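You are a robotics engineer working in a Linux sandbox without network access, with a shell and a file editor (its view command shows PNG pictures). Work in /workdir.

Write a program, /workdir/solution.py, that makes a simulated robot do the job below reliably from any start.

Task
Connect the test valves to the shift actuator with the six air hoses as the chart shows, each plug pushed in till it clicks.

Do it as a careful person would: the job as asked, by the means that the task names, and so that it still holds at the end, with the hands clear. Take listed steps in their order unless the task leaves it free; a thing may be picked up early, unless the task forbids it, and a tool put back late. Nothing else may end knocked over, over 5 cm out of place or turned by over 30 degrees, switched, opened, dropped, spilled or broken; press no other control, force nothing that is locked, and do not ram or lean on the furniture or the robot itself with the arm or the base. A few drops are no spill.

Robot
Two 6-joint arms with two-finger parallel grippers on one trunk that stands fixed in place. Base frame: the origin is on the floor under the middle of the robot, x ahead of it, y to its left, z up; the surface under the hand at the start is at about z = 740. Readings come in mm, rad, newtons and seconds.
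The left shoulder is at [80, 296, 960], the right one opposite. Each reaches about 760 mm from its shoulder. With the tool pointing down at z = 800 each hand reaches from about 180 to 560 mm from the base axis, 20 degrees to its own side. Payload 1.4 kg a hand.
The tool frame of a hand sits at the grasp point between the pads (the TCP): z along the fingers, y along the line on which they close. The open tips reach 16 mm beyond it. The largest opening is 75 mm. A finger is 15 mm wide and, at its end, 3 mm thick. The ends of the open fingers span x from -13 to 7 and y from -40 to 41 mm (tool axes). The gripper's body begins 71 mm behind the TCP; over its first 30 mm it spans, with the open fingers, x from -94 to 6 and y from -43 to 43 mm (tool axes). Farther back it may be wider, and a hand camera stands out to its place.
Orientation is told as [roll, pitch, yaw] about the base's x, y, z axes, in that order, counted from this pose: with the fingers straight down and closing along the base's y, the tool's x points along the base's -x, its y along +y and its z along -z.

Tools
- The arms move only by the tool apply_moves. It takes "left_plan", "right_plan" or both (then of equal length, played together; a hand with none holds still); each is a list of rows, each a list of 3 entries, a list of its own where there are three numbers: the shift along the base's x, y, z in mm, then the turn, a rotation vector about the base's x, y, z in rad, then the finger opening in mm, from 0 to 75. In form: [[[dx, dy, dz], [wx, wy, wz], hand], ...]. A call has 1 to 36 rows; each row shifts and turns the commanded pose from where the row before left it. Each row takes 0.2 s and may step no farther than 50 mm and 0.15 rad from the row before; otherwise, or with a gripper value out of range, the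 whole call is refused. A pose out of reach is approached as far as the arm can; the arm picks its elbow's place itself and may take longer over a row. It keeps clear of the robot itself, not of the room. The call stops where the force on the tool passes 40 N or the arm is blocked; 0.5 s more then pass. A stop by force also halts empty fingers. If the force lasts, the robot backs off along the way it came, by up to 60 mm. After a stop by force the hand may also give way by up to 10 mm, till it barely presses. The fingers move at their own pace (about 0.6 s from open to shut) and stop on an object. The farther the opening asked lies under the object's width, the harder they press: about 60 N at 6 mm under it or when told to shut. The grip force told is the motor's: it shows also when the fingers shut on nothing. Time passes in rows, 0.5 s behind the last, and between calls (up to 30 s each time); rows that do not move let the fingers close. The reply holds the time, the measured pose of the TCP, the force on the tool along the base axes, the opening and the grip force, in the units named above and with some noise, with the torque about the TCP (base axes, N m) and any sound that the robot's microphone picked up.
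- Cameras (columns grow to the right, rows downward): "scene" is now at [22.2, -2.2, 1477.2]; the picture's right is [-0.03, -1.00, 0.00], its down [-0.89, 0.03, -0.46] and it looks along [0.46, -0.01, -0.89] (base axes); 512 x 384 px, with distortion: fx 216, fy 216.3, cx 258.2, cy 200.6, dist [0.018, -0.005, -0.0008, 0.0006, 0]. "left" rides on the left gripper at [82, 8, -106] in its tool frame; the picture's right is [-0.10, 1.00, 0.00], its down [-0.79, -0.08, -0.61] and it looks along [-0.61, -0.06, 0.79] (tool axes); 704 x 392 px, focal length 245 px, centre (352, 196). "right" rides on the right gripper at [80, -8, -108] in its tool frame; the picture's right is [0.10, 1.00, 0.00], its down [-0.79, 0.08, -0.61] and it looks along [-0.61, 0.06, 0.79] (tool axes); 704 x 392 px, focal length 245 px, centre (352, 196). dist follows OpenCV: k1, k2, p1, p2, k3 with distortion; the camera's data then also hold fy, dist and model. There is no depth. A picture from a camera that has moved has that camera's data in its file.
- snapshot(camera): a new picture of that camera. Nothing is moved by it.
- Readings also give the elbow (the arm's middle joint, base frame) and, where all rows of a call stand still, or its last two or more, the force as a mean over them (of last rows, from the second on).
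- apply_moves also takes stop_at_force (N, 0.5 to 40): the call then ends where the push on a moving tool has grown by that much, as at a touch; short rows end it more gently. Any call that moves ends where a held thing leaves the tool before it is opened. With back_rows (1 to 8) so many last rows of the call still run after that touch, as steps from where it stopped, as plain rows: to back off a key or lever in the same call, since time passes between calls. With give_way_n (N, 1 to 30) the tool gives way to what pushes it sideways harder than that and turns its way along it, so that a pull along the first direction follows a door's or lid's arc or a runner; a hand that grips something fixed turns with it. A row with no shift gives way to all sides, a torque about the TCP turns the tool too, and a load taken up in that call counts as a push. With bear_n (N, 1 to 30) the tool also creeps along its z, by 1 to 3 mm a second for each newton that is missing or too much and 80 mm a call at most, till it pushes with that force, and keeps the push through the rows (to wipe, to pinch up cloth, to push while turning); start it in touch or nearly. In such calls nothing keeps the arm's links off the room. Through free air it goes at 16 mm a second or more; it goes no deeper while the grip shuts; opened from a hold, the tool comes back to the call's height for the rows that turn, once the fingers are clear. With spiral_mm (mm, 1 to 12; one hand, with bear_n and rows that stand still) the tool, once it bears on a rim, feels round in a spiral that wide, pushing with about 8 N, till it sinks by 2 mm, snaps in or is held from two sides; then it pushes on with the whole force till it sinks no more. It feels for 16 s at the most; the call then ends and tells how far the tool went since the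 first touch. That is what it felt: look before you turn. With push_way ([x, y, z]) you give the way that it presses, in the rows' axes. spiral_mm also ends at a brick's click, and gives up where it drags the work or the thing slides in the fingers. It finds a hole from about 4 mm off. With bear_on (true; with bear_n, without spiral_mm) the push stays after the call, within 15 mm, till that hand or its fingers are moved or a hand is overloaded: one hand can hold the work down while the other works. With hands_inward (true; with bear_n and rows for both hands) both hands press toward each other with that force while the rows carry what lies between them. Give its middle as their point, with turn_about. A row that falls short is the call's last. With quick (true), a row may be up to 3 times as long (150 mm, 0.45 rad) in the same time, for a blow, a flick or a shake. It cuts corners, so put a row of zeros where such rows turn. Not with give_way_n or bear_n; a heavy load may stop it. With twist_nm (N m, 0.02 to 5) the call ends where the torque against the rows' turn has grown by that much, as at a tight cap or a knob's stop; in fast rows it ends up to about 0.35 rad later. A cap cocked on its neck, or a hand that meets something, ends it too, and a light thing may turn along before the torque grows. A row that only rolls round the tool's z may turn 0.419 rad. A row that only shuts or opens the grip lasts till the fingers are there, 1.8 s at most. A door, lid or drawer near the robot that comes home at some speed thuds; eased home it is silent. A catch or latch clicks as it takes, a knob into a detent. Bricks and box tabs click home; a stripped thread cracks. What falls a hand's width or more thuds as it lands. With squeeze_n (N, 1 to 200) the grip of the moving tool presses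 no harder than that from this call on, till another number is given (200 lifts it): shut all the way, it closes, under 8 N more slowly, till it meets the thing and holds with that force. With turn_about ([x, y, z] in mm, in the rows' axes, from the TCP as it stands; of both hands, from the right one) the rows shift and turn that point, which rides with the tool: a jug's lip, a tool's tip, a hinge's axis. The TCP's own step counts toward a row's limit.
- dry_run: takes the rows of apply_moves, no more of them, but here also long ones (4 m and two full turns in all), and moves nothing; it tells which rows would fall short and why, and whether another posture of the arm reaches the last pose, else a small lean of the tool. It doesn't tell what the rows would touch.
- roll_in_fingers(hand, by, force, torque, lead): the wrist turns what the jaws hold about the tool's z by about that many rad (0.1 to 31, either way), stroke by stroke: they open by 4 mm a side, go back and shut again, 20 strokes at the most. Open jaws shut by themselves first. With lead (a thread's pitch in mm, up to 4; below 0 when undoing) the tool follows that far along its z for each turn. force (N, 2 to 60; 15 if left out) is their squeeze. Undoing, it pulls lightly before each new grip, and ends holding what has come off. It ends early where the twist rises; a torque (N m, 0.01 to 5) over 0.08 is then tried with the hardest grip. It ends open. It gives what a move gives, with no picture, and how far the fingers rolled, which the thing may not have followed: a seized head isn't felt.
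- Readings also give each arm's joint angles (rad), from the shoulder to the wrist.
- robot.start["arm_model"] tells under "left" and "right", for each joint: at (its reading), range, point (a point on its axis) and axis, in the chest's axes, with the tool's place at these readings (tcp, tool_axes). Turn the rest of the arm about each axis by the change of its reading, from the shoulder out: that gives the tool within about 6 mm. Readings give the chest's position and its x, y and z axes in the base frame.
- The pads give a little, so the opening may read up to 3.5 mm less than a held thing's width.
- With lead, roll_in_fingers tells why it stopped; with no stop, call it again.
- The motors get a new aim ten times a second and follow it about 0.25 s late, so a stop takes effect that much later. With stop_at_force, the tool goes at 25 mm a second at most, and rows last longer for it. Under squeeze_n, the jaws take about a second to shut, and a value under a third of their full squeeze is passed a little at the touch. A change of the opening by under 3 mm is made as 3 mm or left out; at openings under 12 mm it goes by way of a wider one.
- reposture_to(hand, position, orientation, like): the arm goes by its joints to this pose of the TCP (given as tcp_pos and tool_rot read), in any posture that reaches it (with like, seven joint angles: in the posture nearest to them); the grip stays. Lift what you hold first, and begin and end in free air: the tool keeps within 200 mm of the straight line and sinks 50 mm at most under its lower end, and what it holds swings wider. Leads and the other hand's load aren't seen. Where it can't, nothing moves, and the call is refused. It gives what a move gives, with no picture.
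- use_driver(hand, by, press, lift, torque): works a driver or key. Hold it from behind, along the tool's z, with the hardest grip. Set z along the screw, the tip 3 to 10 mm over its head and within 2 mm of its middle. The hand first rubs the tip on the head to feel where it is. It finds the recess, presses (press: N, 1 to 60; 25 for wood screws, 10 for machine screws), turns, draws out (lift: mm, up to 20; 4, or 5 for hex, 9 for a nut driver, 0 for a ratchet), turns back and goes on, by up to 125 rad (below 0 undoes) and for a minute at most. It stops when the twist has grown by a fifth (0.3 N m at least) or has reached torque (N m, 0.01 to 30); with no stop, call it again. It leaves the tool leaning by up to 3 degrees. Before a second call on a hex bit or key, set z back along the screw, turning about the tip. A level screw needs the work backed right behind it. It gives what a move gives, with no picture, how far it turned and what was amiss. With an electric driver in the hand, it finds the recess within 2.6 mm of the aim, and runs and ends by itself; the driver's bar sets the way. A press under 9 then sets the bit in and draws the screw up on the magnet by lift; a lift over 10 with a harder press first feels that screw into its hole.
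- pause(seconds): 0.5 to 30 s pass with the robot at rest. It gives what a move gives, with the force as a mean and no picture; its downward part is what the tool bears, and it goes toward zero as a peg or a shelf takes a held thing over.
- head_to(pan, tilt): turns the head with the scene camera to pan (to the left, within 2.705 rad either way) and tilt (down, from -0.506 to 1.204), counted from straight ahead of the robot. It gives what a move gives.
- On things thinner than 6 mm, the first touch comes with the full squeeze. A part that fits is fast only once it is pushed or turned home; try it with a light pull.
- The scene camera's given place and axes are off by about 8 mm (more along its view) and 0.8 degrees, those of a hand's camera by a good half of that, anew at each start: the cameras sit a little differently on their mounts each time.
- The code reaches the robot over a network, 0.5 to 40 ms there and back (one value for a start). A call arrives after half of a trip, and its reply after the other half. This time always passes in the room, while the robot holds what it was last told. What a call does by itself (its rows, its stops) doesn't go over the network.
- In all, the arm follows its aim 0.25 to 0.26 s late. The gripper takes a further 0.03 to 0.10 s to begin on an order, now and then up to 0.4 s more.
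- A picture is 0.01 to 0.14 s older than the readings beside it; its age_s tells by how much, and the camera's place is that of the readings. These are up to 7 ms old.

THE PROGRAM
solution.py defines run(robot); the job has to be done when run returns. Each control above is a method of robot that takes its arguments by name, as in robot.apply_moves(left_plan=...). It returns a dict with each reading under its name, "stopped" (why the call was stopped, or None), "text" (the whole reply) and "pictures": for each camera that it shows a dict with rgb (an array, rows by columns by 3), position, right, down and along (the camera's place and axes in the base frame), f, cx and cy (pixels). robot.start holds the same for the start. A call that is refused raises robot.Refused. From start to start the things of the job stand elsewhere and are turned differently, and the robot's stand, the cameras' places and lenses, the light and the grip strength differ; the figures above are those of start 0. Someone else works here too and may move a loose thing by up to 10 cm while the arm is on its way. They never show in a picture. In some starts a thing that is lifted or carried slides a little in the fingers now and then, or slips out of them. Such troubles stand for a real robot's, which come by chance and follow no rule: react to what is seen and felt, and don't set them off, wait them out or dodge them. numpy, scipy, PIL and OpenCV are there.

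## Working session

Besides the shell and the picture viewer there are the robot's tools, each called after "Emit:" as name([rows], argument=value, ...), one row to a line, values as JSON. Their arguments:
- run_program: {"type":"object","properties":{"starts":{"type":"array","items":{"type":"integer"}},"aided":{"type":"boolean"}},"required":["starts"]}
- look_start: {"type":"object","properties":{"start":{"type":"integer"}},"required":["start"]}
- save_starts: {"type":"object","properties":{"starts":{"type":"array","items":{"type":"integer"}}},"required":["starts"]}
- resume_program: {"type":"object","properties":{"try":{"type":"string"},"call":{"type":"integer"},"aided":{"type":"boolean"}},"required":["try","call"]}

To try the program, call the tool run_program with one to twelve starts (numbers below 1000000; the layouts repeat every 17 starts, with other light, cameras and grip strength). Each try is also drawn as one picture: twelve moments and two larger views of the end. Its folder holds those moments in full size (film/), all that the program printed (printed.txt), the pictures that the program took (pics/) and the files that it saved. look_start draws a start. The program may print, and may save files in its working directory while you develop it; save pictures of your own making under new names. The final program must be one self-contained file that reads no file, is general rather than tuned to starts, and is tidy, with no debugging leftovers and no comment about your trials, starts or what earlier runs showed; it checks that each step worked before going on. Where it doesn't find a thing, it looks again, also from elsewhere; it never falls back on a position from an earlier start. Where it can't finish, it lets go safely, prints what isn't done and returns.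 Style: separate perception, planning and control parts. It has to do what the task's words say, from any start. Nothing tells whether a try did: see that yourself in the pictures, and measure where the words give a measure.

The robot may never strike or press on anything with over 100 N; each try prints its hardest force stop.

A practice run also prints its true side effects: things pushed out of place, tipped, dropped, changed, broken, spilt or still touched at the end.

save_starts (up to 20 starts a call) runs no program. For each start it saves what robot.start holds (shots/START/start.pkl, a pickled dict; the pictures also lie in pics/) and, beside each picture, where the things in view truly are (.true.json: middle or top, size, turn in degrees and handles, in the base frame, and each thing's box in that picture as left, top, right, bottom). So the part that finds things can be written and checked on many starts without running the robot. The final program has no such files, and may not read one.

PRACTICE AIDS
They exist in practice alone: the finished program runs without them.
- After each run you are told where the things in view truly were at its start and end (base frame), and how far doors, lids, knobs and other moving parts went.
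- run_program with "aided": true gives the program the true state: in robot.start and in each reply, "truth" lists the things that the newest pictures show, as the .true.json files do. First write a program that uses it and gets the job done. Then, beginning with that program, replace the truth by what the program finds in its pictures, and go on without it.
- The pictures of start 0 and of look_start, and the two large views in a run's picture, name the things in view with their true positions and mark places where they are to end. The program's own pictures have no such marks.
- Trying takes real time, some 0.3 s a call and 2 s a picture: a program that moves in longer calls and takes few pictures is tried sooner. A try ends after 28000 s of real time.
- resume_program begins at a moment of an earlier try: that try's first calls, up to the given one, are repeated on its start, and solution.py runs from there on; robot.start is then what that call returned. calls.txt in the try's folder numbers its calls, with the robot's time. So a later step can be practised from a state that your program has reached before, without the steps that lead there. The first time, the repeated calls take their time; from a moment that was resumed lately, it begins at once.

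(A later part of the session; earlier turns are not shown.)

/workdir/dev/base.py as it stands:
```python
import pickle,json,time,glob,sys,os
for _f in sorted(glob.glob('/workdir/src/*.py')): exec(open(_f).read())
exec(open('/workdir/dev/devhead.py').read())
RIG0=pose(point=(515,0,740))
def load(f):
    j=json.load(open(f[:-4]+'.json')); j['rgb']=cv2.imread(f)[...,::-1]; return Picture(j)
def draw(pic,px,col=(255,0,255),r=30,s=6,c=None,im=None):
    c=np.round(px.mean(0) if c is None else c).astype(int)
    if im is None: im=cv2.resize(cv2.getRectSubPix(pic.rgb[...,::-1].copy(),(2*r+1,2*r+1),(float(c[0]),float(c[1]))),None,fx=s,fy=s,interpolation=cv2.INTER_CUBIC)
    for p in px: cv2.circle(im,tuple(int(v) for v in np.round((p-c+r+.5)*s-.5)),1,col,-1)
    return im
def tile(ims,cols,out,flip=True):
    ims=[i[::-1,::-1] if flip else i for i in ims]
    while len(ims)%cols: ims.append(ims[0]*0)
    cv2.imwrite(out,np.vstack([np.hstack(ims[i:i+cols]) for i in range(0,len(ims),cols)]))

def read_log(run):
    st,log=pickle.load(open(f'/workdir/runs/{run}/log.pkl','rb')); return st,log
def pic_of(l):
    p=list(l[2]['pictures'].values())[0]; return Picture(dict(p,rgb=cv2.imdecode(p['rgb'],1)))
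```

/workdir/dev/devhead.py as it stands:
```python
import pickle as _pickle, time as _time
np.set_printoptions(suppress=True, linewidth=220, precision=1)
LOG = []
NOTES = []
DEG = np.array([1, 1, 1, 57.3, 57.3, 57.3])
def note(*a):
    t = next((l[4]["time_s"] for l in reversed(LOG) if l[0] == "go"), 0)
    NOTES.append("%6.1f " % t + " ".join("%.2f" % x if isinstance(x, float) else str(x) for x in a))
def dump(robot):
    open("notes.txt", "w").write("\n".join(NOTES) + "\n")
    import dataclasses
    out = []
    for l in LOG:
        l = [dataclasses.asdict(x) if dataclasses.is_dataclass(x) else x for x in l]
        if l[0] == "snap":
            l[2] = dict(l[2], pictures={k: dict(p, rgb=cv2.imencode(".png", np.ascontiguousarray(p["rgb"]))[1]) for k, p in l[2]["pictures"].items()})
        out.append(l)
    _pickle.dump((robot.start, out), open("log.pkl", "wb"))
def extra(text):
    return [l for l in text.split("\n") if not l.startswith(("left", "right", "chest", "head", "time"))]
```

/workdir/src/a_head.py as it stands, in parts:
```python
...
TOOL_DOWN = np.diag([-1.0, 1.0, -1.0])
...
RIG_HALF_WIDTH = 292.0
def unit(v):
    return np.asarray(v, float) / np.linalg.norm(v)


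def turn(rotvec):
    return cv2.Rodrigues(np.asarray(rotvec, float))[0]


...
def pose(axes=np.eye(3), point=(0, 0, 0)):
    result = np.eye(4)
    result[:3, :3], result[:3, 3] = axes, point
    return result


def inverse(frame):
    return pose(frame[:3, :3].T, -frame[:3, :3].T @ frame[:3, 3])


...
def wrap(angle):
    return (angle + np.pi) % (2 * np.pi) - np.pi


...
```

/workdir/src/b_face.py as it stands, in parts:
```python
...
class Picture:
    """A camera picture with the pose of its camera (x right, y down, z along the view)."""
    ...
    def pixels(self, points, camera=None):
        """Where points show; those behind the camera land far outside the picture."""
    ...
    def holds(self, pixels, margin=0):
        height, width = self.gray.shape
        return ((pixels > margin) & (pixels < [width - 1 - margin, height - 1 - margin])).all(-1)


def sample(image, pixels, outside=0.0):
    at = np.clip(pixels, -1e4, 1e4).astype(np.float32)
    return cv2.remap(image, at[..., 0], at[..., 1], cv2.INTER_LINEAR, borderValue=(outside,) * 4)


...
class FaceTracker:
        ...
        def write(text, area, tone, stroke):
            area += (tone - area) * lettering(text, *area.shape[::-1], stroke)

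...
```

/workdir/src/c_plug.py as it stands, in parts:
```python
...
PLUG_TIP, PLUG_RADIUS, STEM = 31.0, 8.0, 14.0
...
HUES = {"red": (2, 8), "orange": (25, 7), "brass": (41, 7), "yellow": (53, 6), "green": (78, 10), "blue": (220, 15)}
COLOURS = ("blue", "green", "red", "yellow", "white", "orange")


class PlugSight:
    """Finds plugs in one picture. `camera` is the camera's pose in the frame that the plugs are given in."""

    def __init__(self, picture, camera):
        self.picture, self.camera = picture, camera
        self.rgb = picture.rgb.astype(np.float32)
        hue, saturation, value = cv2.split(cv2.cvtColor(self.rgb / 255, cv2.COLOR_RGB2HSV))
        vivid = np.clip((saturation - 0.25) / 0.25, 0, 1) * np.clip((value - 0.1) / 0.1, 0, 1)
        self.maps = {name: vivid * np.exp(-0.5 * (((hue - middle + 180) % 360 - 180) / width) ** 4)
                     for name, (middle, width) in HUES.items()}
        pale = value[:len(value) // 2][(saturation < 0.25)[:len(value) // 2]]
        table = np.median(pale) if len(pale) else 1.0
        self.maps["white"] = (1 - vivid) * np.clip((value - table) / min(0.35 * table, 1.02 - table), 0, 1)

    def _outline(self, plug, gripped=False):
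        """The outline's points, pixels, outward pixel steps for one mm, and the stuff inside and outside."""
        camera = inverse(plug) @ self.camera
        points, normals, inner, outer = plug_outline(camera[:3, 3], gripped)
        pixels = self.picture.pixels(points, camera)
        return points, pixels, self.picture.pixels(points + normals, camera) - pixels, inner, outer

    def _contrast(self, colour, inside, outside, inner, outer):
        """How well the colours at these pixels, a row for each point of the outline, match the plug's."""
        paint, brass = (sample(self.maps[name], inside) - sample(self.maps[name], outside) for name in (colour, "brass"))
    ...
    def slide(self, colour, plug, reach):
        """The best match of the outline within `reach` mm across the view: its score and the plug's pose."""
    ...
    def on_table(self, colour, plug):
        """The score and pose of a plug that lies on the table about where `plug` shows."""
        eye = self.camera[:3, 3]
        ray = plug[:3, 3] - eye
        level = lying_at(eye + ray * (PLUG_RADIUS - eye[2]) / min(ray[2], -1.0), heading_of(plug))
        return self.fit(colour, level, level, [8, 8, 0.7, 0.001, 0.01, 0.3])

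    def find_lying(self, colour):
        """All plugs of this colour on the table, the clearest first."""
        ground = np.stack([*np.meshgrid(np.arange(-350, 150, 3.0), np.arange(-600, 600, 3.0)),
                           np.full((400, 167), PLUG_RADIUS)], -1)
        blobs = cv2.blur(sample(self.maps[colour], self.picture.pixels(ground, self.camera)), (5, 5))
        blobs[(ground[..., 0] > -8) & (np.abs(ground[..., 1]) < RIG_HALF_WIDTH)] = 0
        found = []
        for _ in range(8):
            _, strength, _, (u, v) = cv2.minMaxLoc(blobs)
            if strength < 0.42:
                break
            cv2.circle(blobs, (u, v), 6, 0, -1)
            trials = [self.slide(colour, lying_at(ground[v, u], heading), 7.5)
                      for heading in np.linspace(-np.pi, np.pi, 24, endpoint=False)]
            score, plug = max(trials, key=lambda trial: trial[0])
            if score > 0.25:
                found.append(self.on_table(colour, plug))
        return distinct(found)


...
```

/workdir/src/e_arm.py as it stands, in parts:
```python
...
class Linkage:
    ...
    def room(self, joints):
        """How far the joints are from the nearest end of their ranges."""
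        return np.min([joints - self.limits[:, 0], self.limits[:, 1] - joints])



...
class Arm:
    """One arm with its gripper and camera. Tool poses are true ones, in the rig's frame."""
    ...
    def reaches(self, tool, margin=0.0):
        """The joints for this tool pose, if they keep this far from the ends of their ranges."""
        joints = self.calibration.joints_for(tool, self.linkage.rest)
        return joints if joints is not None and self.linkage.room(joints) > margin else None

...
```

View /workdir/runs/013_start2/film.png

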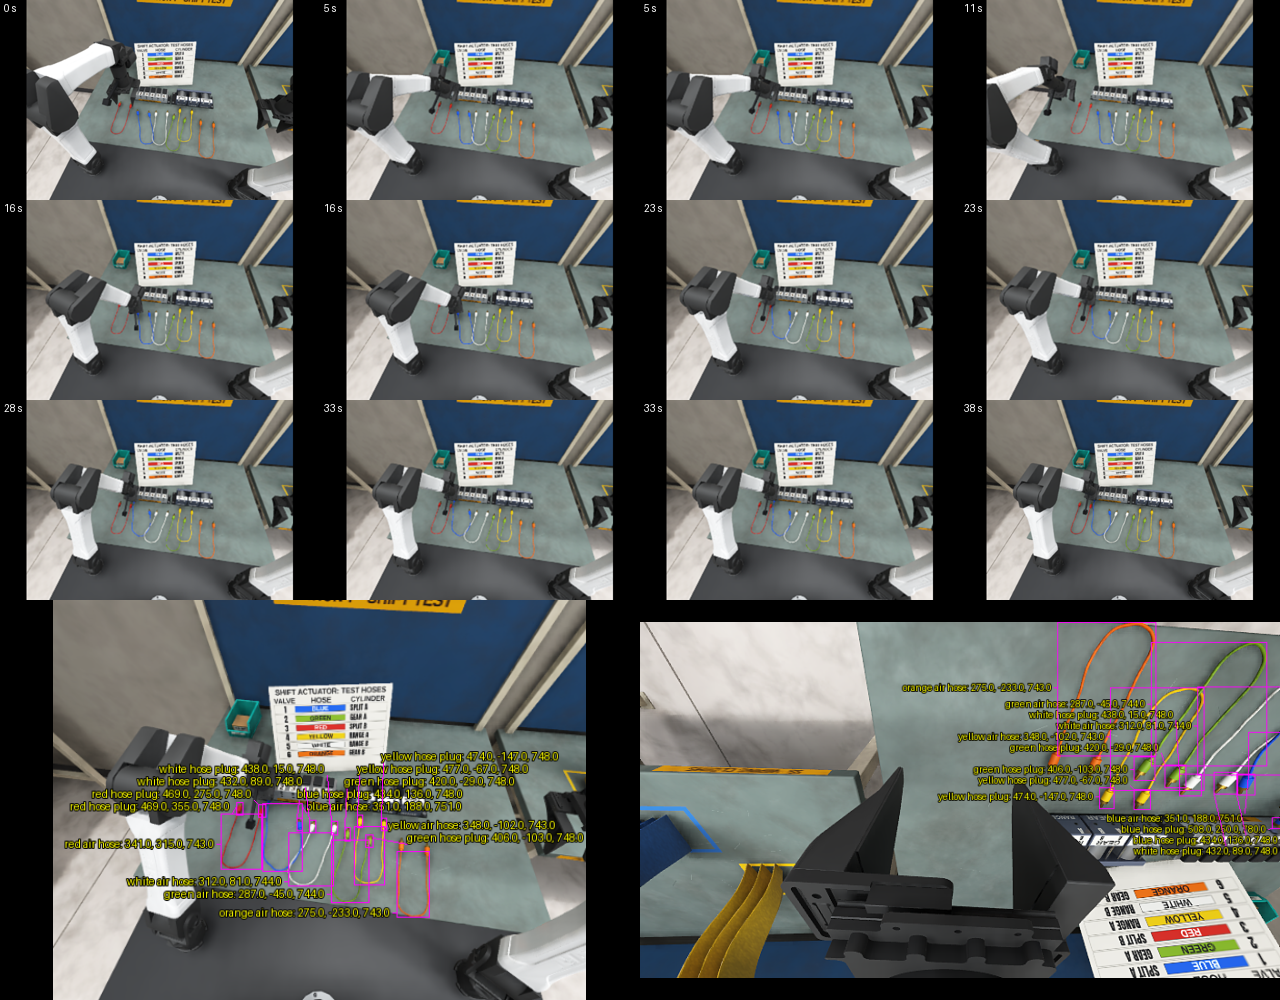

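```bash
cd /workdir; cat runs/013_start2/notes.txt | cut -c1-220; cat runs/013_start2/calls.txt | cut -c1-150 | tail -20
```

```text
   2.6 look 3 (32, array([10.2,  2.5, -5.6,  0.7,  0.4,  0.4]))
   5.1 look 5 (35, array([ 3.1, -6.3,  0.6, -0.5,  0.6, -0.3]))
   7.6 look 7 (27, array([ 3.5,  4.7,  1.1,  0.9, -0.1, -0.6]))
   7.6 look 8 (26, array([-0.4, -0.1, -0.3,  0.2, -0.1,  0.7]))
  12.7 look 11 (26, array([ 1.3,  1.1,  0.3, -0.4, -0.1, -0.3]))
  14.7 look 13 (14, array([0.3, 0.7, 0.8, 0.3, 0.7, 0. ]))
  14.7 plug 0.9123791 [ 0.1 -0.3  1.3 -0.7  1.9 -0.4] tool off [-2.2  1.6 67.6  0.9 -0.7  0.2]
  16.2 look 15 (11, array([ 0.2, -1.9,  1.3,  0. ,  0.1,  0. ]))
  16.2 plug 0.7984458 [-0.3 -0.4  1.7 -1.   2.8 -0.5] tool off [-3.3 -1.1 21.1  0.6 -0.  -0.2]
  17.6 look 17 (10, array([ 0.2, -0. , -0.1, -0.1, -0. ,  0. ]))
  17.6 plug 0.83244884 [-0.2 -0.6  1.5 -0.9  2.6 -0.4] tool off [-1.5  1.   6.  -0.1  0.2 -0.1]
  18.9 look 19 (10, array([ 0.4,  1.3, -0.5, -0.1, -0.1,  0.2]))
  18.9 plug 0.79696053 [ 0.1 -0.6  1.1 -0.7  1.8 -0.6] tool off [-1.3  1.8 -1.  -0.2  0.7  0.6]
  20.7 width 14.80
  22.7 look 22 (15, array([-1.6, -1.2, -1.7, -0.1, -0.3, -0. ]))
  22.7 held 0.8144288 tip [-28.8 249.   44.5] axis [0.2 0. ] err [-0.8 -0.1 -0.4  0.3  1.   0.2] F [-4.  -0.1  0.2] []
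  24.5 look 24 (14, array([ 0.3,  0.3, -0.3, -0. , -0.3, -0.1]))
  24.5 held 0.82296485 tip [-12.5 249.7  42.4] axis [ 0.  -0.1] err [-1.5  0.7  0.6  0.   1.1  0. ] F [-4.   0.6  0.8] []
  25.9 look 26 (14, array([-0.3, -0.3, -0.2,  0. , -0. ,  0. ]))
  25.9 held 0.82014245 tip [ -5.6 249.   41.9] axis [-0.6 -0. ] err [-1.6  0.3  1.1  0.2  1.  -0.6] F [-3.6  0.   1.6] []
  27.8 look 28 (13, array([-0.2, -0. , -0.2, -0.1, -0. , -0.1]))
  27.8 held 0.8240522 tip [  0.9 249.4  39.8] axis [-0.4 -0.8] err [-1.  -0.2  0.3  0.1  0.8 -1.4] F [-6.1 -0.1  1.7] []
  29.2 look 30 (14, array([-0.9, -0.1, -0. , -0.1,  0.2, -0.1]))
  29.2 held 0.8217283 tip [  3.8 249.5  39.7] axis [ 0.3 -0.9] err [-0.2  0.5  0.2 -0.   0.9 -0.7] F [-10.2   1.1   4.3] []
  30.8 look 32 (13, array([-0.8, -0.4, -0.1, -0. ,  0.2,  0.1]))
  30.8 held 0.8109995 tip [  7.4 249.1  40. ] axis [-0.5 -0.4] err [-0.6  0.6  0.4  0.1  1.4 -1.5] F [-14.1   0.6   1.8] []
  32.0 look 34 (13, array([-0.8,  0.4, -0.4,  0.1,  0.1, -0.2]))
  32.0 held 0.81913614 tip [  8.  249.7  40. ] axis [ 0.9 -0.1] err [-1.   0.4  0.3 -0.1  1.1 -0.1] F [-14.5  -0.1   2.5] []
  33.3 look 36 (13, array([-0.3, -0.4, -0.2, -0.1,  0.2,  0.2]))
  33.3 held 0.81341285 tip [  8.4 249.5  40. ] axis [-0.2 -0.2] err [-0.7 -0.2  0.3  0.2  1.2 -1.2] F [-18.2   0.2   1.7] []
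  35.4 time_s: 35.4
left_tcp_pos: [488.8, 250.5, 797.7]
left_tool_rot: [-0.007, -0.571, 0.012]
left_ft_force: [-21.0, -0.2, 1.3]
left_mean force: [-20.92, 0.4, 2.36]
left_still pressing with: 14
left_ft_torque: [0.05, 0.04, 0.01]
left_gripper_width: 14.8
left_finger_force: 56.6
left_joint angles: [0.129, 0.515, 0.0, 2.016, 0.045, 1.641, 0.12]
left_elbow: [208.9, 280.9, 1189.9]
right_tcp_pos: [298.7, -480.4, 998.9]
right_tool_rot: [0.01, 0.011, -0.005]
right_ft_force: [-2.5, 1.6, -2.1]
right_mean force: [-1.87, 1.46, -0.8]
right_ft_torque: [0.0, -0.03, -0.05]
right_gripper_width: 75.1
right_finger_force: 0.0
right_joint angles: [-0.571, 0.26, 0.0, 1.457, 1.438, 1.569, -0.565]
right_elbow: [134.0, -346.8, 1215.0]
left joints allow a turn about the tool's z of: [2.094, -1.92]
chest position: [-0.3, -0.1, 960.0]
chest axes: [[1.0, 0.0, 0.0004], [0.0, 1.0, 0.0], [-0.0004, 0.0, 1.0]]
head pan, tilt: [0.126, 0.991]
  35.4 look 38 (13, array([-0.5,  0. , -0.2,  0.1,  0.1, -0.1]))
  35.4 held 0.81639224 tip [  9.3 249.6  40. ] axis [-0.1 -0.2] err [-0.7 -0.1  0.2  0.2  1.2 -1.1] F [-21.   -0.2   1.3] []
  38.0 
  38.0 look 40 (13, array([ 2.9,  0.5,  0.7,  0. , -0.6,  0.2]))
  38.0 held 0.8215894 tip [ 13.1 249.7  40.3] axis [0.  0.1] err [-0.9 -0.1  0.4 -0.   0.9 -1. ] F [0.1 0.2 1.7] ['heard: snap', 'stops so far: 1', 'stopped in row 6 (left hand): the arm was blocked; the commanded pose i
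21 22.7 s apply_moves
22 22.7 s snapshot
23 24.5 s apply_moves
24 24.5 s snapshot
25 25.9 s apply_moves
26 25.9 s snapshot
27 27.8 s apply_moves
28 27.8 s snapshot
29 29.2 s apply_moves
30 29.3 s snapshot
31 30.8 s apply_moves
32 30.8 s snapshot
33 32.0 s apply_moves
34 32.1 s snapshot
35 33.3 s apply_moves
36 33.4 s snapshot
37 35.4 s apply_moves
38 35.4 s snapshot
39 38.0 s apply_moves
40 38.0 s snapshot
```

```bash
cd /workdir; cat > dev/t19.py <<'E'
exec(open('/workdir/dev/base.py').read())
V=pickle.load(open('dev/views2.pkl','rb'))
print(len(V),[ (i,k,h,cam[:3,3].round()) for i,k,h,pd,cam,T in V[:12]])
def true_plug(t): return pose(turn([0,0,np.radians(t['yaw']+90)]),np.array(t['centre'])-[515,0,740])@pose(point=(-10,0,0))
D={}
for i,k,h,pd,cam,T in V:
    p=Picture(pd); S=PlugSight(p,cam); hsv=cv2.cvtColor(S.rgb/255,cv2.COLOR_RGB2HSV)
    val=hsv[...,2]; pale=val[:196][(hsv[...,1]<.25)[:196]]; table=np.median(pale)
    L=[(t['name'].split()[0],true_plug(t)) for t in T if 'plug' in t['name']]+[('orange',Q) for s,Q in S.find_lying('orange') if s>.55 and Q[1,3]<-200]
    for col,P in L:
        c=inverse(P)@cam; e=c[:3,3]; n=unit([0,e[1],e[2]]); sdir=np.cross(n,[1,0,0])
        if np.linalg.norm(e)>330: continue
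        for name,xs in((col,(-6,-2,2,6)),('brass',(13.5,14.5))):
            pts=np.array([[x,0,0]+7.9*(n*np.cos(a)+sdir*np.sin(a)) for x in xs for a in(-.6,-.3,0,.3,.6)])
            px=p.pixels(pts,c)
            if not p.holds(px).all(): continue
            rgb=sample(S.rgb,px[None])[0]; q=cv2.cvtColor(rgb[None]/255,cv2.COLOR_RGB2HSV)[0]
            if q[:,2].mean()<.25: continue
            if name=='brass' and col not in('white','yellow'): continue
            D.setdefault(name,[]).append(np.c_[q,np.full(len(q),table),np.full(len(q),i)])
import colorsys
im=np.full((900,1500,3),255,np.uint8)
for name,c in(('yellow',(0,200,200)),('orange',(0,100,255)),('brass',(0,0,0)),('green',(0,200,0)),('red',(0,0,255))):
    d=np.vstack(D[name]); print(name,len(d),'H',np.percentile(d[:,0],[5,50,95]),'S',np.percentile(d[:,1]*100,[5,50,95]),'V',np.percentile(d[:,2]*100,[5,50,95]),'V/t',np.percentile(d[:,2]/d[:,3]*100,[5,50,95]))
    for hh,s,v,t,i in d:
        x=int(((hh+20)%360)*6)
        cv2.circle(im,(x,int(900-v/t*300)),1,c,-1); cv2.circle(im,(750+x,int(900-s*880)),1,c,-1)
cv2.imwrite('v/m.png',im)
E
python dev/t19.py
```

```text
96 [(0, 3, 'left', array([-207.,  204.,  286.])), (0, 4, 'right', array([-228., -203.,  282.])), (0, 6, 'left', array([-188.,  166.,  162.])), (0, 7, 'right', array([-205., -160.,  160.])), (0, 9, 'left', array([-184.,  313.,  162.])), (0, 10, 'right', array([-210.,  -27.,  163.])), (0, 12, 'left', array([-189.,   34.,  166.])), (0, 13, 'right', array([-199., -317.,  159.])), (1, 3, 'left', array([-215.,  201.,  291.])), (1, 4, 'right', array([-216., -203.,  285.])), (1, 6, 'left', array([-195.,  161.,  162.])), (1, 7, 'right', array([-194., -167.,  156.]))]
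yellow 1340 H [45.  50.5 60. ] S [66.5 87.5 93.1] V [ 62.5  92.3 100. ] V/t [109.3 157.  194.4]
orange 200 H [21.7 27.7 35. ] S [60.8 83.5 92.2] V [ 71.5  98.7 100. ] V/t [138.6 156.4 188.9]
brass 1650 H [36.6 40.9 44.9] S [61.6 73.8 82.1] V [28.7 51.  87.1] V/t [ 55.1  92.1 134.1]
green 920 H [72.  77.2 81.5] S [61.5 74.4 79. ] V [41.2 74.9 99.6] V/t [ 76.7 128.4 151.4]
red 500 H [0.9 2.6 4.2] S [65.8 79.2 83.8] V [ 62.8  88.4 100. ] V/t [112.1 144.1 184.3]
```

View /workdir/v/m.png

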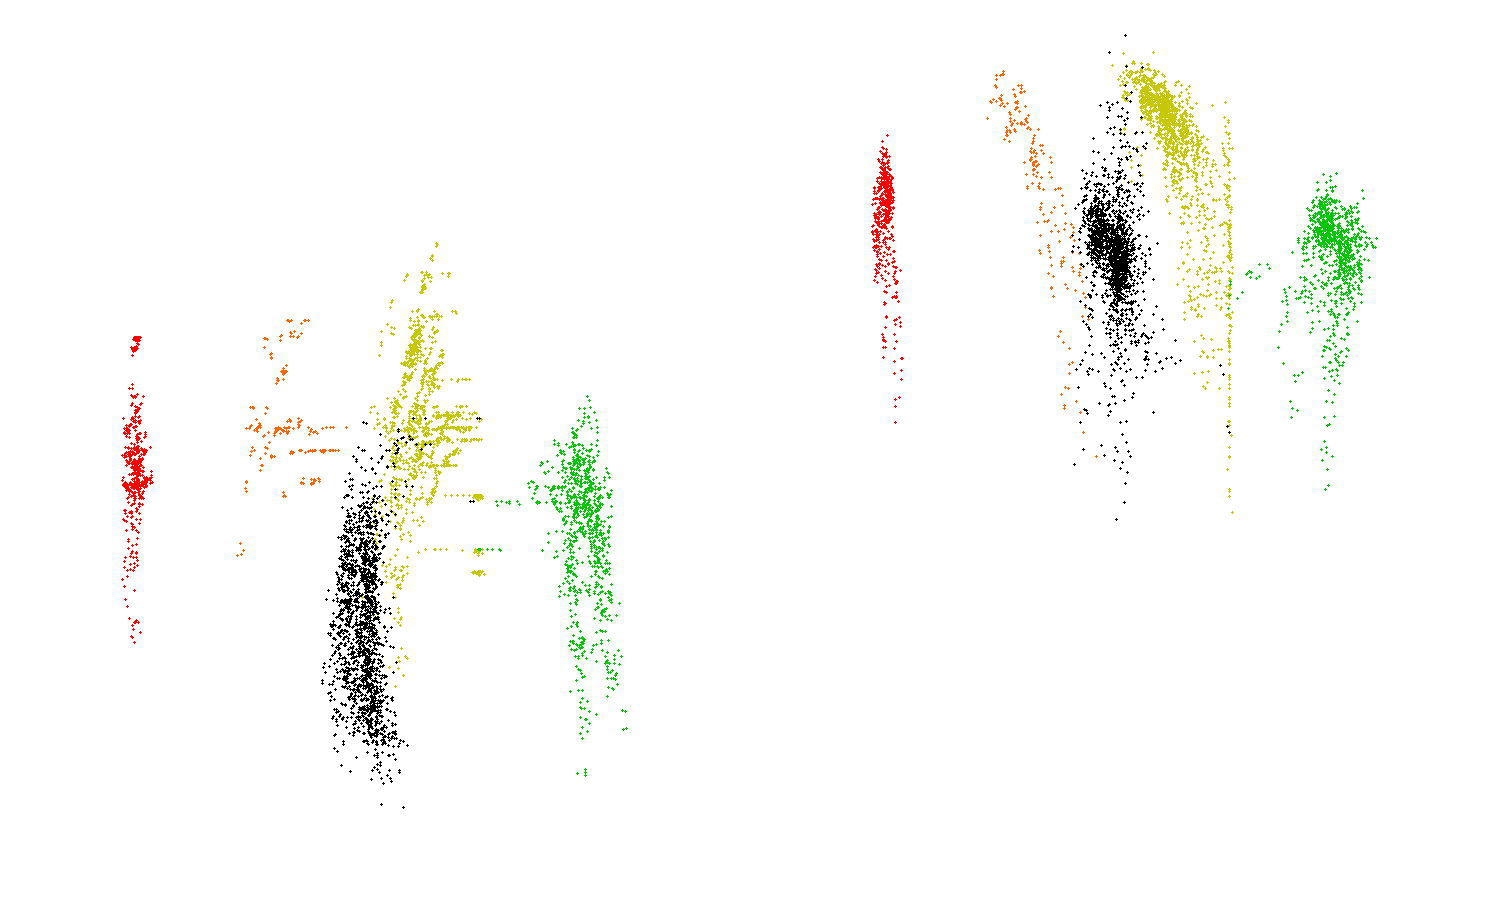

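```bash
cd /workdir; python - <<'E'
import re
s=open('src/c_plug.py').read()
old=s[s.index('HUES = '):s.index('class PlugSight')]
new='''COLOURS = ("blue", "green", "red", "yellow", "white", "orange")


def colour_maps(rgb):
    """For each colour and for brass, how much each pixel looks like it. Brass is duller than its neighbours."""
    hue, saturation, value = cv2.split(cv2.cvtColor(rgb / 255, cv2.COLOR_RGB2HSV))
    hue = (hue + 60) % 360 - 60
    pale = value[:len(value) // 2][(saturation < 0.25)[:len(value) // 2]]
    table = np.median(pale) if len(pale) else 1.0
    bright = (value - table) / min(0.35 * table, 1.02 - table)
    vivid = np.clip((saturation - 0.25) / 0.25, 0, 1) * np.clip((value - 0.1) / 0.1, 0, 1)
    shine = np.clip(bright - 0.5, 0, 1)
    bands = {"red": (-15, 11), "orange": (14, 32 + 8 * shine), "brass": (32 + 8 * shine, 46 - 4 * shine),
             "yellow": (46 - 4 * shine, 64), "green": (66, 100), "blue": (200, 240)}
    maps = {name: vivid * np.clip(np.minimum(hue - low, high - hue) / 3 + 0.5, 0, 1)
            for name, (low, high) in bands.items()}
    return dict(maps, white=(1 - vivid) * np.clip(bright, 0, 1))


def behind_blocks(eye, points):
    """Whether the blocks stand on these points or between them and the eye."""
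    bounds = (np.array([[-3, -275, -1], [140, 275, 86]]) - eye) / (points[..., None, :] - eye + 1e-9)
    return bounds.min(-2).max(-1) < np.minimum(bounds.max(-2).min(-1), 1)


'''
s=s.replace(old,new)
old=s[s.index('        hue, saturation, value = cv2.split(cv2.cvtColor(self.rgb'):s.index('    def _outline')]
s=s.replace(old,'        self.maps = colour_maps(self.rgb)\n\n')
s=s.replace("blobs[(ground[..., 0] > -8) & (np.abs(ground[..., 1]) < RIG_HALF_WIDTH)] = 0","blobs[behind_blocks(self.camera[:3, 3], ground)] = 0")
open('src/c_plug.py','w').write(s)
E
python dev/t18.py
```

```text
40.2014594078064 3 53
blue 47 [0.56 0.73 0.79 0.84]
green 48 [0.72 0.77 0.81 0.87]
red 30 [0.5  0.6  0.74 0.86]
yellow 45 [0.53 0.57 0.61 0.69]
white 47 [0.59 0.61 0.7  0.78]
orange 30 [0.26 0.3  0.55 0.77]
(np.float32(0.47846007), 'red', 8, 4, 'right', array([ 21.62, 338.59]))
(np.float32(0.46941546), 'yellow', 4, 4, 'right', array([ -62.15, -373.18]))
(np.float32(0.4287127), 'red', 7, 4, 'right', array([-68.15, 281.52]))
(np.float32(0.4287071), 'red', 7, 4, 'right', array([-19.05, 343.03]))
(np.float32(0.4216638), 'red', 8, 4, 'right', array([ 13.47, 326.33]))
(np.float32(0.41435933), 'yellow', 6, 3, 'left', array([-154.13,  -15.65]))
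(np.float32(0.40963647), 'yellow', 9, 3, 'left', array([-168.11, -145.45]))
(np.float32(0.32371837), 'white', 1, 3, 'left', array([-140.96,  527.25]))
(np.float32(0.32344258), 'red', 0, 4, 'right', array([-10.23, 411.13]))
(np.float32(0.3208508), 'red', 1, 4, 'right', array([ 24.95, 346.53]))
(np.float32(0.3170454), 'white', 2, 3, 'left', array([-198.79,  -98.77]))
(np.float32(0.31323937), 'yellow', 2, 3, 'left', array([ -69.72, -138.64]))
(np.float32(0.31297794), 'blue', 9, 4, 'right', array([-105.22,  214.76]))
(np.float32(0.30329052), 'green', 9, 3, 'left', array([ -76.05, -100.94]))
(np.float32(0.2965362), 'blue', 9, 4, 'right', array([-89.81, 209.07]))
(np.float32(0.2945464), 'white', 1, 3, 'left', array([-71.96, 590.95]))
(np.float32(0.29394025), 'blue', 11, 4, 'right', array([-89.97, 151.45]))
(np.float32(0.28993687), 'yellow', 10, 3, 'left', array([-131.62,  -69.42]))
(np.float32(0.28982747), 'red', 1, 4, 'right', array([  5.25, 332.69]))
(np.float32(0.28348494), 'yellow', 10, 4, 'right', array([-136.43,  -75.99]))
```

View /workdir/v/m.png

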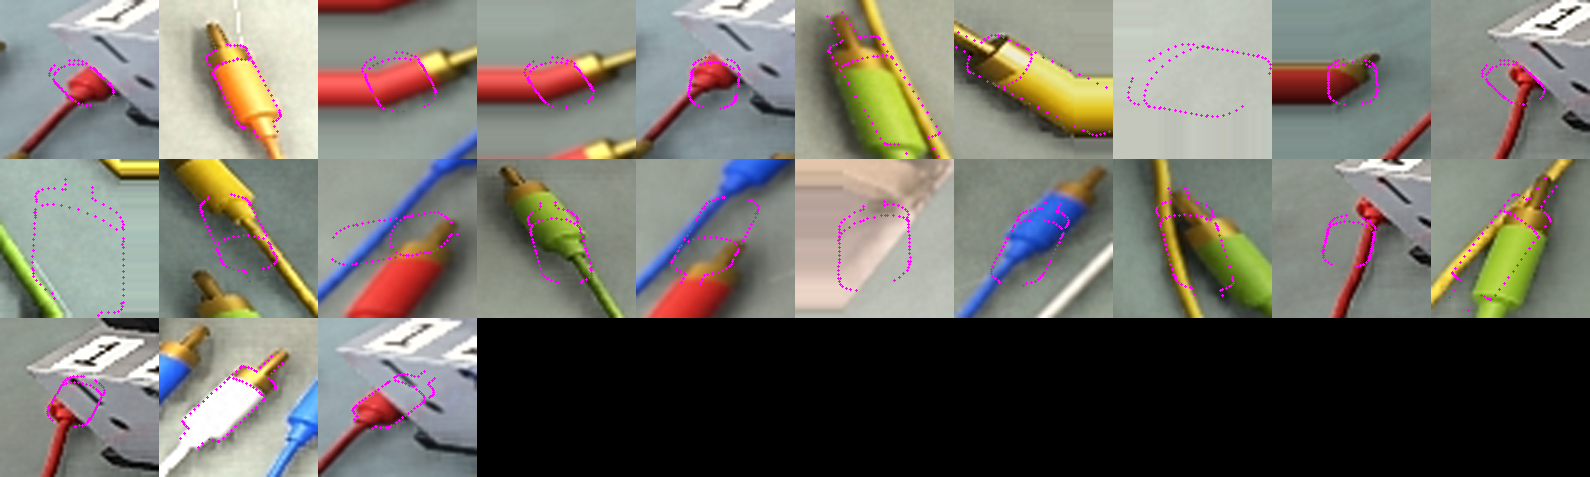

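```bash
cd /workdir; python - <<'E'
s=open('src/c_plug.py').read()
old=s[s.index('    pale = value[:len(value) // 2]'):s.index('    vivid = np.clip')]
new='''    pale = saturation < 0.25
    usual = np.median(np.r_[value[:len(value) // 2][pale[:len(value) // 2]], 1.0])
    bare = (pale & (np.abs(value - usual) < 0.25 * usual)).astype(np.float32)
    table = (cv2.blur(bare * value, (71, 71)) + 0.05 * usual) / (cv2.blur(bare, (71, 71)) + 0.05)
    bright = (value - table) / np.minimum(0.35 * table, 1.02 - table)
'''
s=s.replace(old,new.replace("np.median(np.r_[value[:len(value) // 2][pale[:len(value) // 2]], 1.0])","float(np.median(np.r_[value[:len(value) // 2][pale[:len(value) // 2]], 1.0]))"))
old=s[s.index('    def find_lying'):]
new='''    def find_lying(self, colour, near=None):
        """The plugs of this colour that show whole on the table, or on the part of it near a point."""
        blobs = cv2.blur(sample(self.maps[colour], self.picture.pixels(TABLE_GRID, self.camera)), (5, 5))
        blobs[behind_blocks(self.camera[:3, 3], TABLE_GRID)] = 0
        if near is not None:
            blobs[np.linalg.norm(TABLE_GRID - near, axis=-1) > 130] = 0
        found = []
        for _ in range(8):
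            _, strength, _, (u, v) = cv2.minMaxLoc(blobs)
            if strength < 0.42:
                break
            cv2.circle(blobs, (u, v), 6, 0, -1)
            trials = [self.slide(colour, lying_at(TABLE_GRID[v, u], heading), 7.5)
                      for heading in np.linspace(-np.pi, np.pi, 24, endpoint=False)]
            score, plug = max(trials, key=lambda trial: trial[0])
            if score > 0.25:
                score, plug = self.on_table(colour, plug)
                if score > 0.35 and self.picture.holds(self._outline(plug)[1]).all():
                    found.append(Sighting(colour, plug, score))
        return distinct(found)


def lying_at(point, heading):
    return pose(turn([0, 0, heading]), [point[0], point[1], PLUG_RADIUS])


def heading_of(plug):
    return np.arctan2(plug[1, 0], plug[0, 0])


def apart(one, other):
    return np.linalg.norm(one[:3, 3] - other[:3, 3])


def distinct(sightings):
    """The best sighting of each plug, the clearest first."""
    kept = []
    for sighting in sorted(sightings, key=lambda sighting: -sighting.score):
        if all(apart(sighting.plug, other.plug) > (20 if sighting.colour == other.colour else 12) for other in kept):
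            kept.append(sighting)
    return kept
'''
s=s.replace(old,new)
s=s.replace('''class PlugSight:''','''TABLE_GRID = np.stack(np.broadcast_arrays(*np.meshgrid(np.arange(-350, 150, 3.0), np.arange(-600, 600, 3.0)),
                                          PLUG_RADIUS), -1)


@dataclass(eq=False)
class Sighting:
    colour: str
    plug: np.ndarray
    score: float


class PlugSight:''')
open('src/c_plug.py','w').write(s)
E
cat > dev/t18.py <<'E'
exec(open('/workdir/dev/base.py').read())
V=pickle.load(open('dev/views2.pkl','rb')); good={c:[] for c in COLOURS}; bad=[]; miss=[]; t0=time.time(); ims=[]
def true_plug(t): return pose(turn([0,0,np.radians(t['yaw']+90)]),np.array(t['centre'])-[515,0,740])@pose(point=(-10,0,0))
for i,k,h,pd,cam,T in V:
    if cam[2,3]<200: continue
    p=Picture(pd); S=PlugSight(p,cam); ALL=distinct([f for col in COLOURS for f in S.find_lying(col)])
    for col in COLOURS:
        F=[(f.score,f.plug) for f in ALL if f.colour==col]; P=[true_plug(t) for t in T if t['name'].startswith(col)]
        for sc,Q in F:
            if any(np.linalg.norm(Q[:3,3]-x[:3,3])<5 and abs(wrap(heading_of(Q)-heading_of(x)))<.15 for x in P) or (col=='orange' and Q[1,3]<-150): good[col].append(sc)
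            else: bad.append((sc,col,i,k,h,Q[:2,3],draw(p,S._outline(Q)[1],r=26,s=3)))
        for x in P:
            px=S._outline(x)[1]
            if p.holds(px).all() and not any(np.linalg.norm(Q[:3,3]-x[:3,3])<5 for _,Q in F) and sample(p.gray,px[None]).mean()>75: miss.append(draw(p,px,r=26,s=3))
print(time.time()-t0,len(miss),len(bad)); np.set_printoptions(precision=2)
for c in good: print(c,len(good[c]),np.percentile(good[c],[0,5,20,50]))
bad.sort(key=lambda b:-b[0])
for b in bad[:20]: print(b[:6])
tile([b[6] for b in bad[:20]]+miss[:20],10,'v/m.png')
E
python dev/t18.py
cat > dev/t20.py <<'E'
exec(open('/workdir/dev/base.py').read())
st=pickle.load(open('shots/0/start.pkl','rb'))
class R: start=st
def tool_at(p,pitch,yaw=0): return pose(turn([0,0,yaw])@turn([0,-pitch,0])@TOOL_DOWN,p)
a=Arm(R,'left',RIG0,None); G=tool_at([-10,0,13],.55); np.set_printoptions(precision=2)
print(a.linkage.limits.T)
for y in(250,50,-51,-89,-131,-169):
    for roll in(0,.15,.3,.45):
        j=a.reaches(pose(turn([-roll,0,0]),[-17,y,40])@G,-9); print(y,roll,j)
for x in(-40,-90,-150,-250):
    for y in(425,200,0,-100,-130,-160,-200):
        print(x,y,' '.join('%5.2f'%(a.linkage.room(j) if (j:=a.reaches(lying_at([x,y],h)@G,-9)) is not None else -9) for h in(-2,-1.6,-1.2,-.8,-.4,0,.4,.8,1.2,1.6,2)))
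E
python dev/t20.py
```

```text
39.397993326187134 2 1
blue 46 [0.56 0.72 0.78 0.84]
green 48 [0.71 0.76 0.81 0.87]
red 26 [0.65 0.73 0.78 0.88]
yellow 43 [0.56 0.57 0.61 0.75]
white 48 [0.6  0.64 0.74 0.79]
orange 21 [0.56 0.62 0.74 0.81]
(np.float32(0.47846007), 'red', 8, 4, 'right', array([ 21.62, 338.59]))
[[-2.58 -1.54  0.03 -1.54  0.03 -2.06]
 [ 3.02  2.06  3.05  1.54  3.11  2.06]]
250 0 [0.13 0.53 2.   0.06 1.64 0.11]
250 0.15 [0.06 0.53 2.02 0.03 1.48 0.13]
250 0.3 [-0.01  0.54  2.03  0.    1.31  0.15]
250 0.45 [-0.07  0.57  2.03 -0.04  1.15  0.18]
50 0 [0.58 0.76 1.58 0.33 1.86 0.51]
50 0.15 [0.53 0.71 1.7  0.19 1.73 0.53]
50 0.3 [0.48 0.68 1.8  0.05 1.59 0.56]
50 0.45 [ 0.43  0.66  1.89 -0.1   1.45  0.6 ]
-51 0 [0.75 1.02 1.09 0.61 1.93 0.67]
-51 0.15 [0.71 0.92 1.3  0.41 1.82 0.69]
-51 0.3 [0.67 0.85 1.46 0.22 1.7  0.71]
-51 0.45 [0.63 0.82 1.6  0.03 1.58 0.75]
-89 0 [0.8  1.18 0.77 0.79 1.95 0.72]
-89 0.15 [0.76 1.04 1.07 0.53 1.84 0.74]
-89 0.3 [0.73 0.95 1.28 0.31 1.73 0.76]
-89 0.45 [0.69 0.89 1.45 0.1  1.62 0.8 ]
-131 0 None
-131 0.15 [0.82 1.22 0.7  0.73 1.87 0.79]
-131 0.3 [0.79 1.08 1.03 0.44 1.76 0.81]
-131 0.45 [0.75 1.   1.25 0.21 1.66 0.85]
-169 0 None
-169 0.15 None
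-169 0.3 [0.83 1.26 0.67 0.63 1.79 0.85]
-169 0.45 [0.8  1.12 1.   0.33 1.69 0.89]
-40 425 -0.41 -0.02  0.42  0.89  1.12  1.01  0.99  1.06  1.07  0.64  0.18
-40 200  0.11  0.57  1.04  1.04  0.97  0.97  1.07  0.96  0.48  0.03 -0.36
-40 0  0.55  0.96  1.20  1.24  1.24  1.19  0.91  0.49 -9.00 -9.00 -9.00
-40 -100 -9.00  0.80  0.98  1.02  0.99  0.86 -9.00 -9.00 -9.00 -9.00 -9.00
-40 -130 -9.00  0.48  0.87  0.92  0.86  0.46 -9.00 -9.00 -9.00 -9.00 -9.00
-40 -160 -9.00 -9.00  0.55  0.67  0.47 -9.00 -9.00 -9.00 -9.00 -9.00 -9.00
-40 -200 -9.00 -9.00 -9.00 -9.00 -9.00 -9.00 -9.00 -9.00 -9.00 -9.00 -9.00
-90 425 -0.45 -0.08  0.36  0.83  0.90  0.80  0.77  0.82  0.96  0.66  0.20
-90 200  0.13  0.58  0.95  0.81  0.74  0.75  0.85  0.90  0.43 -0.01 -0.40
-90 0  0.65  1.07  1.24  1.19  1.21  1.16  0.91  0.44 -0.01 -9.00 -9.00
-90 -100  0.64  1.02  1.13  1.15  1.12  0.97  0.56 -9.00 -9.00 -9.00 -9.00
-90 -130  0.51  0.95  1.05  1.06  1.03  0.84 -9.00 -9.00 -9.00 -9.00 -9.00
-90 -160 -9.00  0.79  0.95  0.97  0.91  0.53 -9.00 -9.00 -9.00 -9.00 -9.00
-90 -200 -9.00 -9.00  0.62  0.67 -9.00 -9.00 -9.00 -9.00 -9.00 -9.00 -9.00
-150 425 -0.51 -0.16  0.26  0.73  0.67  0.56  0.52  0.57  0.68  0.70  0.24
-150 200  0.15  0.61  0.67  0.54  0.49  0.51  0.61  0.77  0.34 -0.09 -0.45
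-150 0  0.74  1.10  1.01  0.96  1.00  1.12  0.79  0.32 -0.11 -0.48 -0.81
-150 -100  0.90  1.17  1.26  1.27  1.23  1.04  0.65  0.15 -9.00 -9.00 -9.00
-150 -130  0.84  1.13  1.19  1.19  1.15  0.92  0.49 -9.00 -9.00 -9.00 -9.00
-150 -160  0.75  1.05  1.10  1.11  1.05  0.78 -9.00 -9.00 -9.00 -9.00 -9.00
-150 -200  0.36  0.90  0.97  0.96  0.87 -9.00 -9.00 -9.00 -9.00 -9.00 -9.00
-250 425 -0.67 -0.35  0.02  0.46  0.38  0.24  0.17  0.18  0.27  0.42  0.34
-250 200  0.22  0.41  0.25  0.15  0.11  0.17  0.29  0.46  0.10 -0.28 -0.60
-250 0  0.92  0.77  0.68  0.68  0.75  0.90  0.53  0.08 -0.31 -0.65 -0.96
-250 -100  1.08  1.14  1.07  1.10  1.15  0.89  0.42 -0.02 -0.41 -9.00 -9.00
-250 -130  1.09  1.26  1.21  1.24  1.14  0.87  0.39 -0.05 -9.00 -9.00 -9.00
-250 -160  1.09  1.24  1.27  1.25  1.14  0.82  0.37 -9.00 -9.00 -9.00 -9.00
-250 -200  0.99  1.12  1.15  1.13  1.02  0.63 -9.00 -9.00 -9.00 -9.00 -9.00
```

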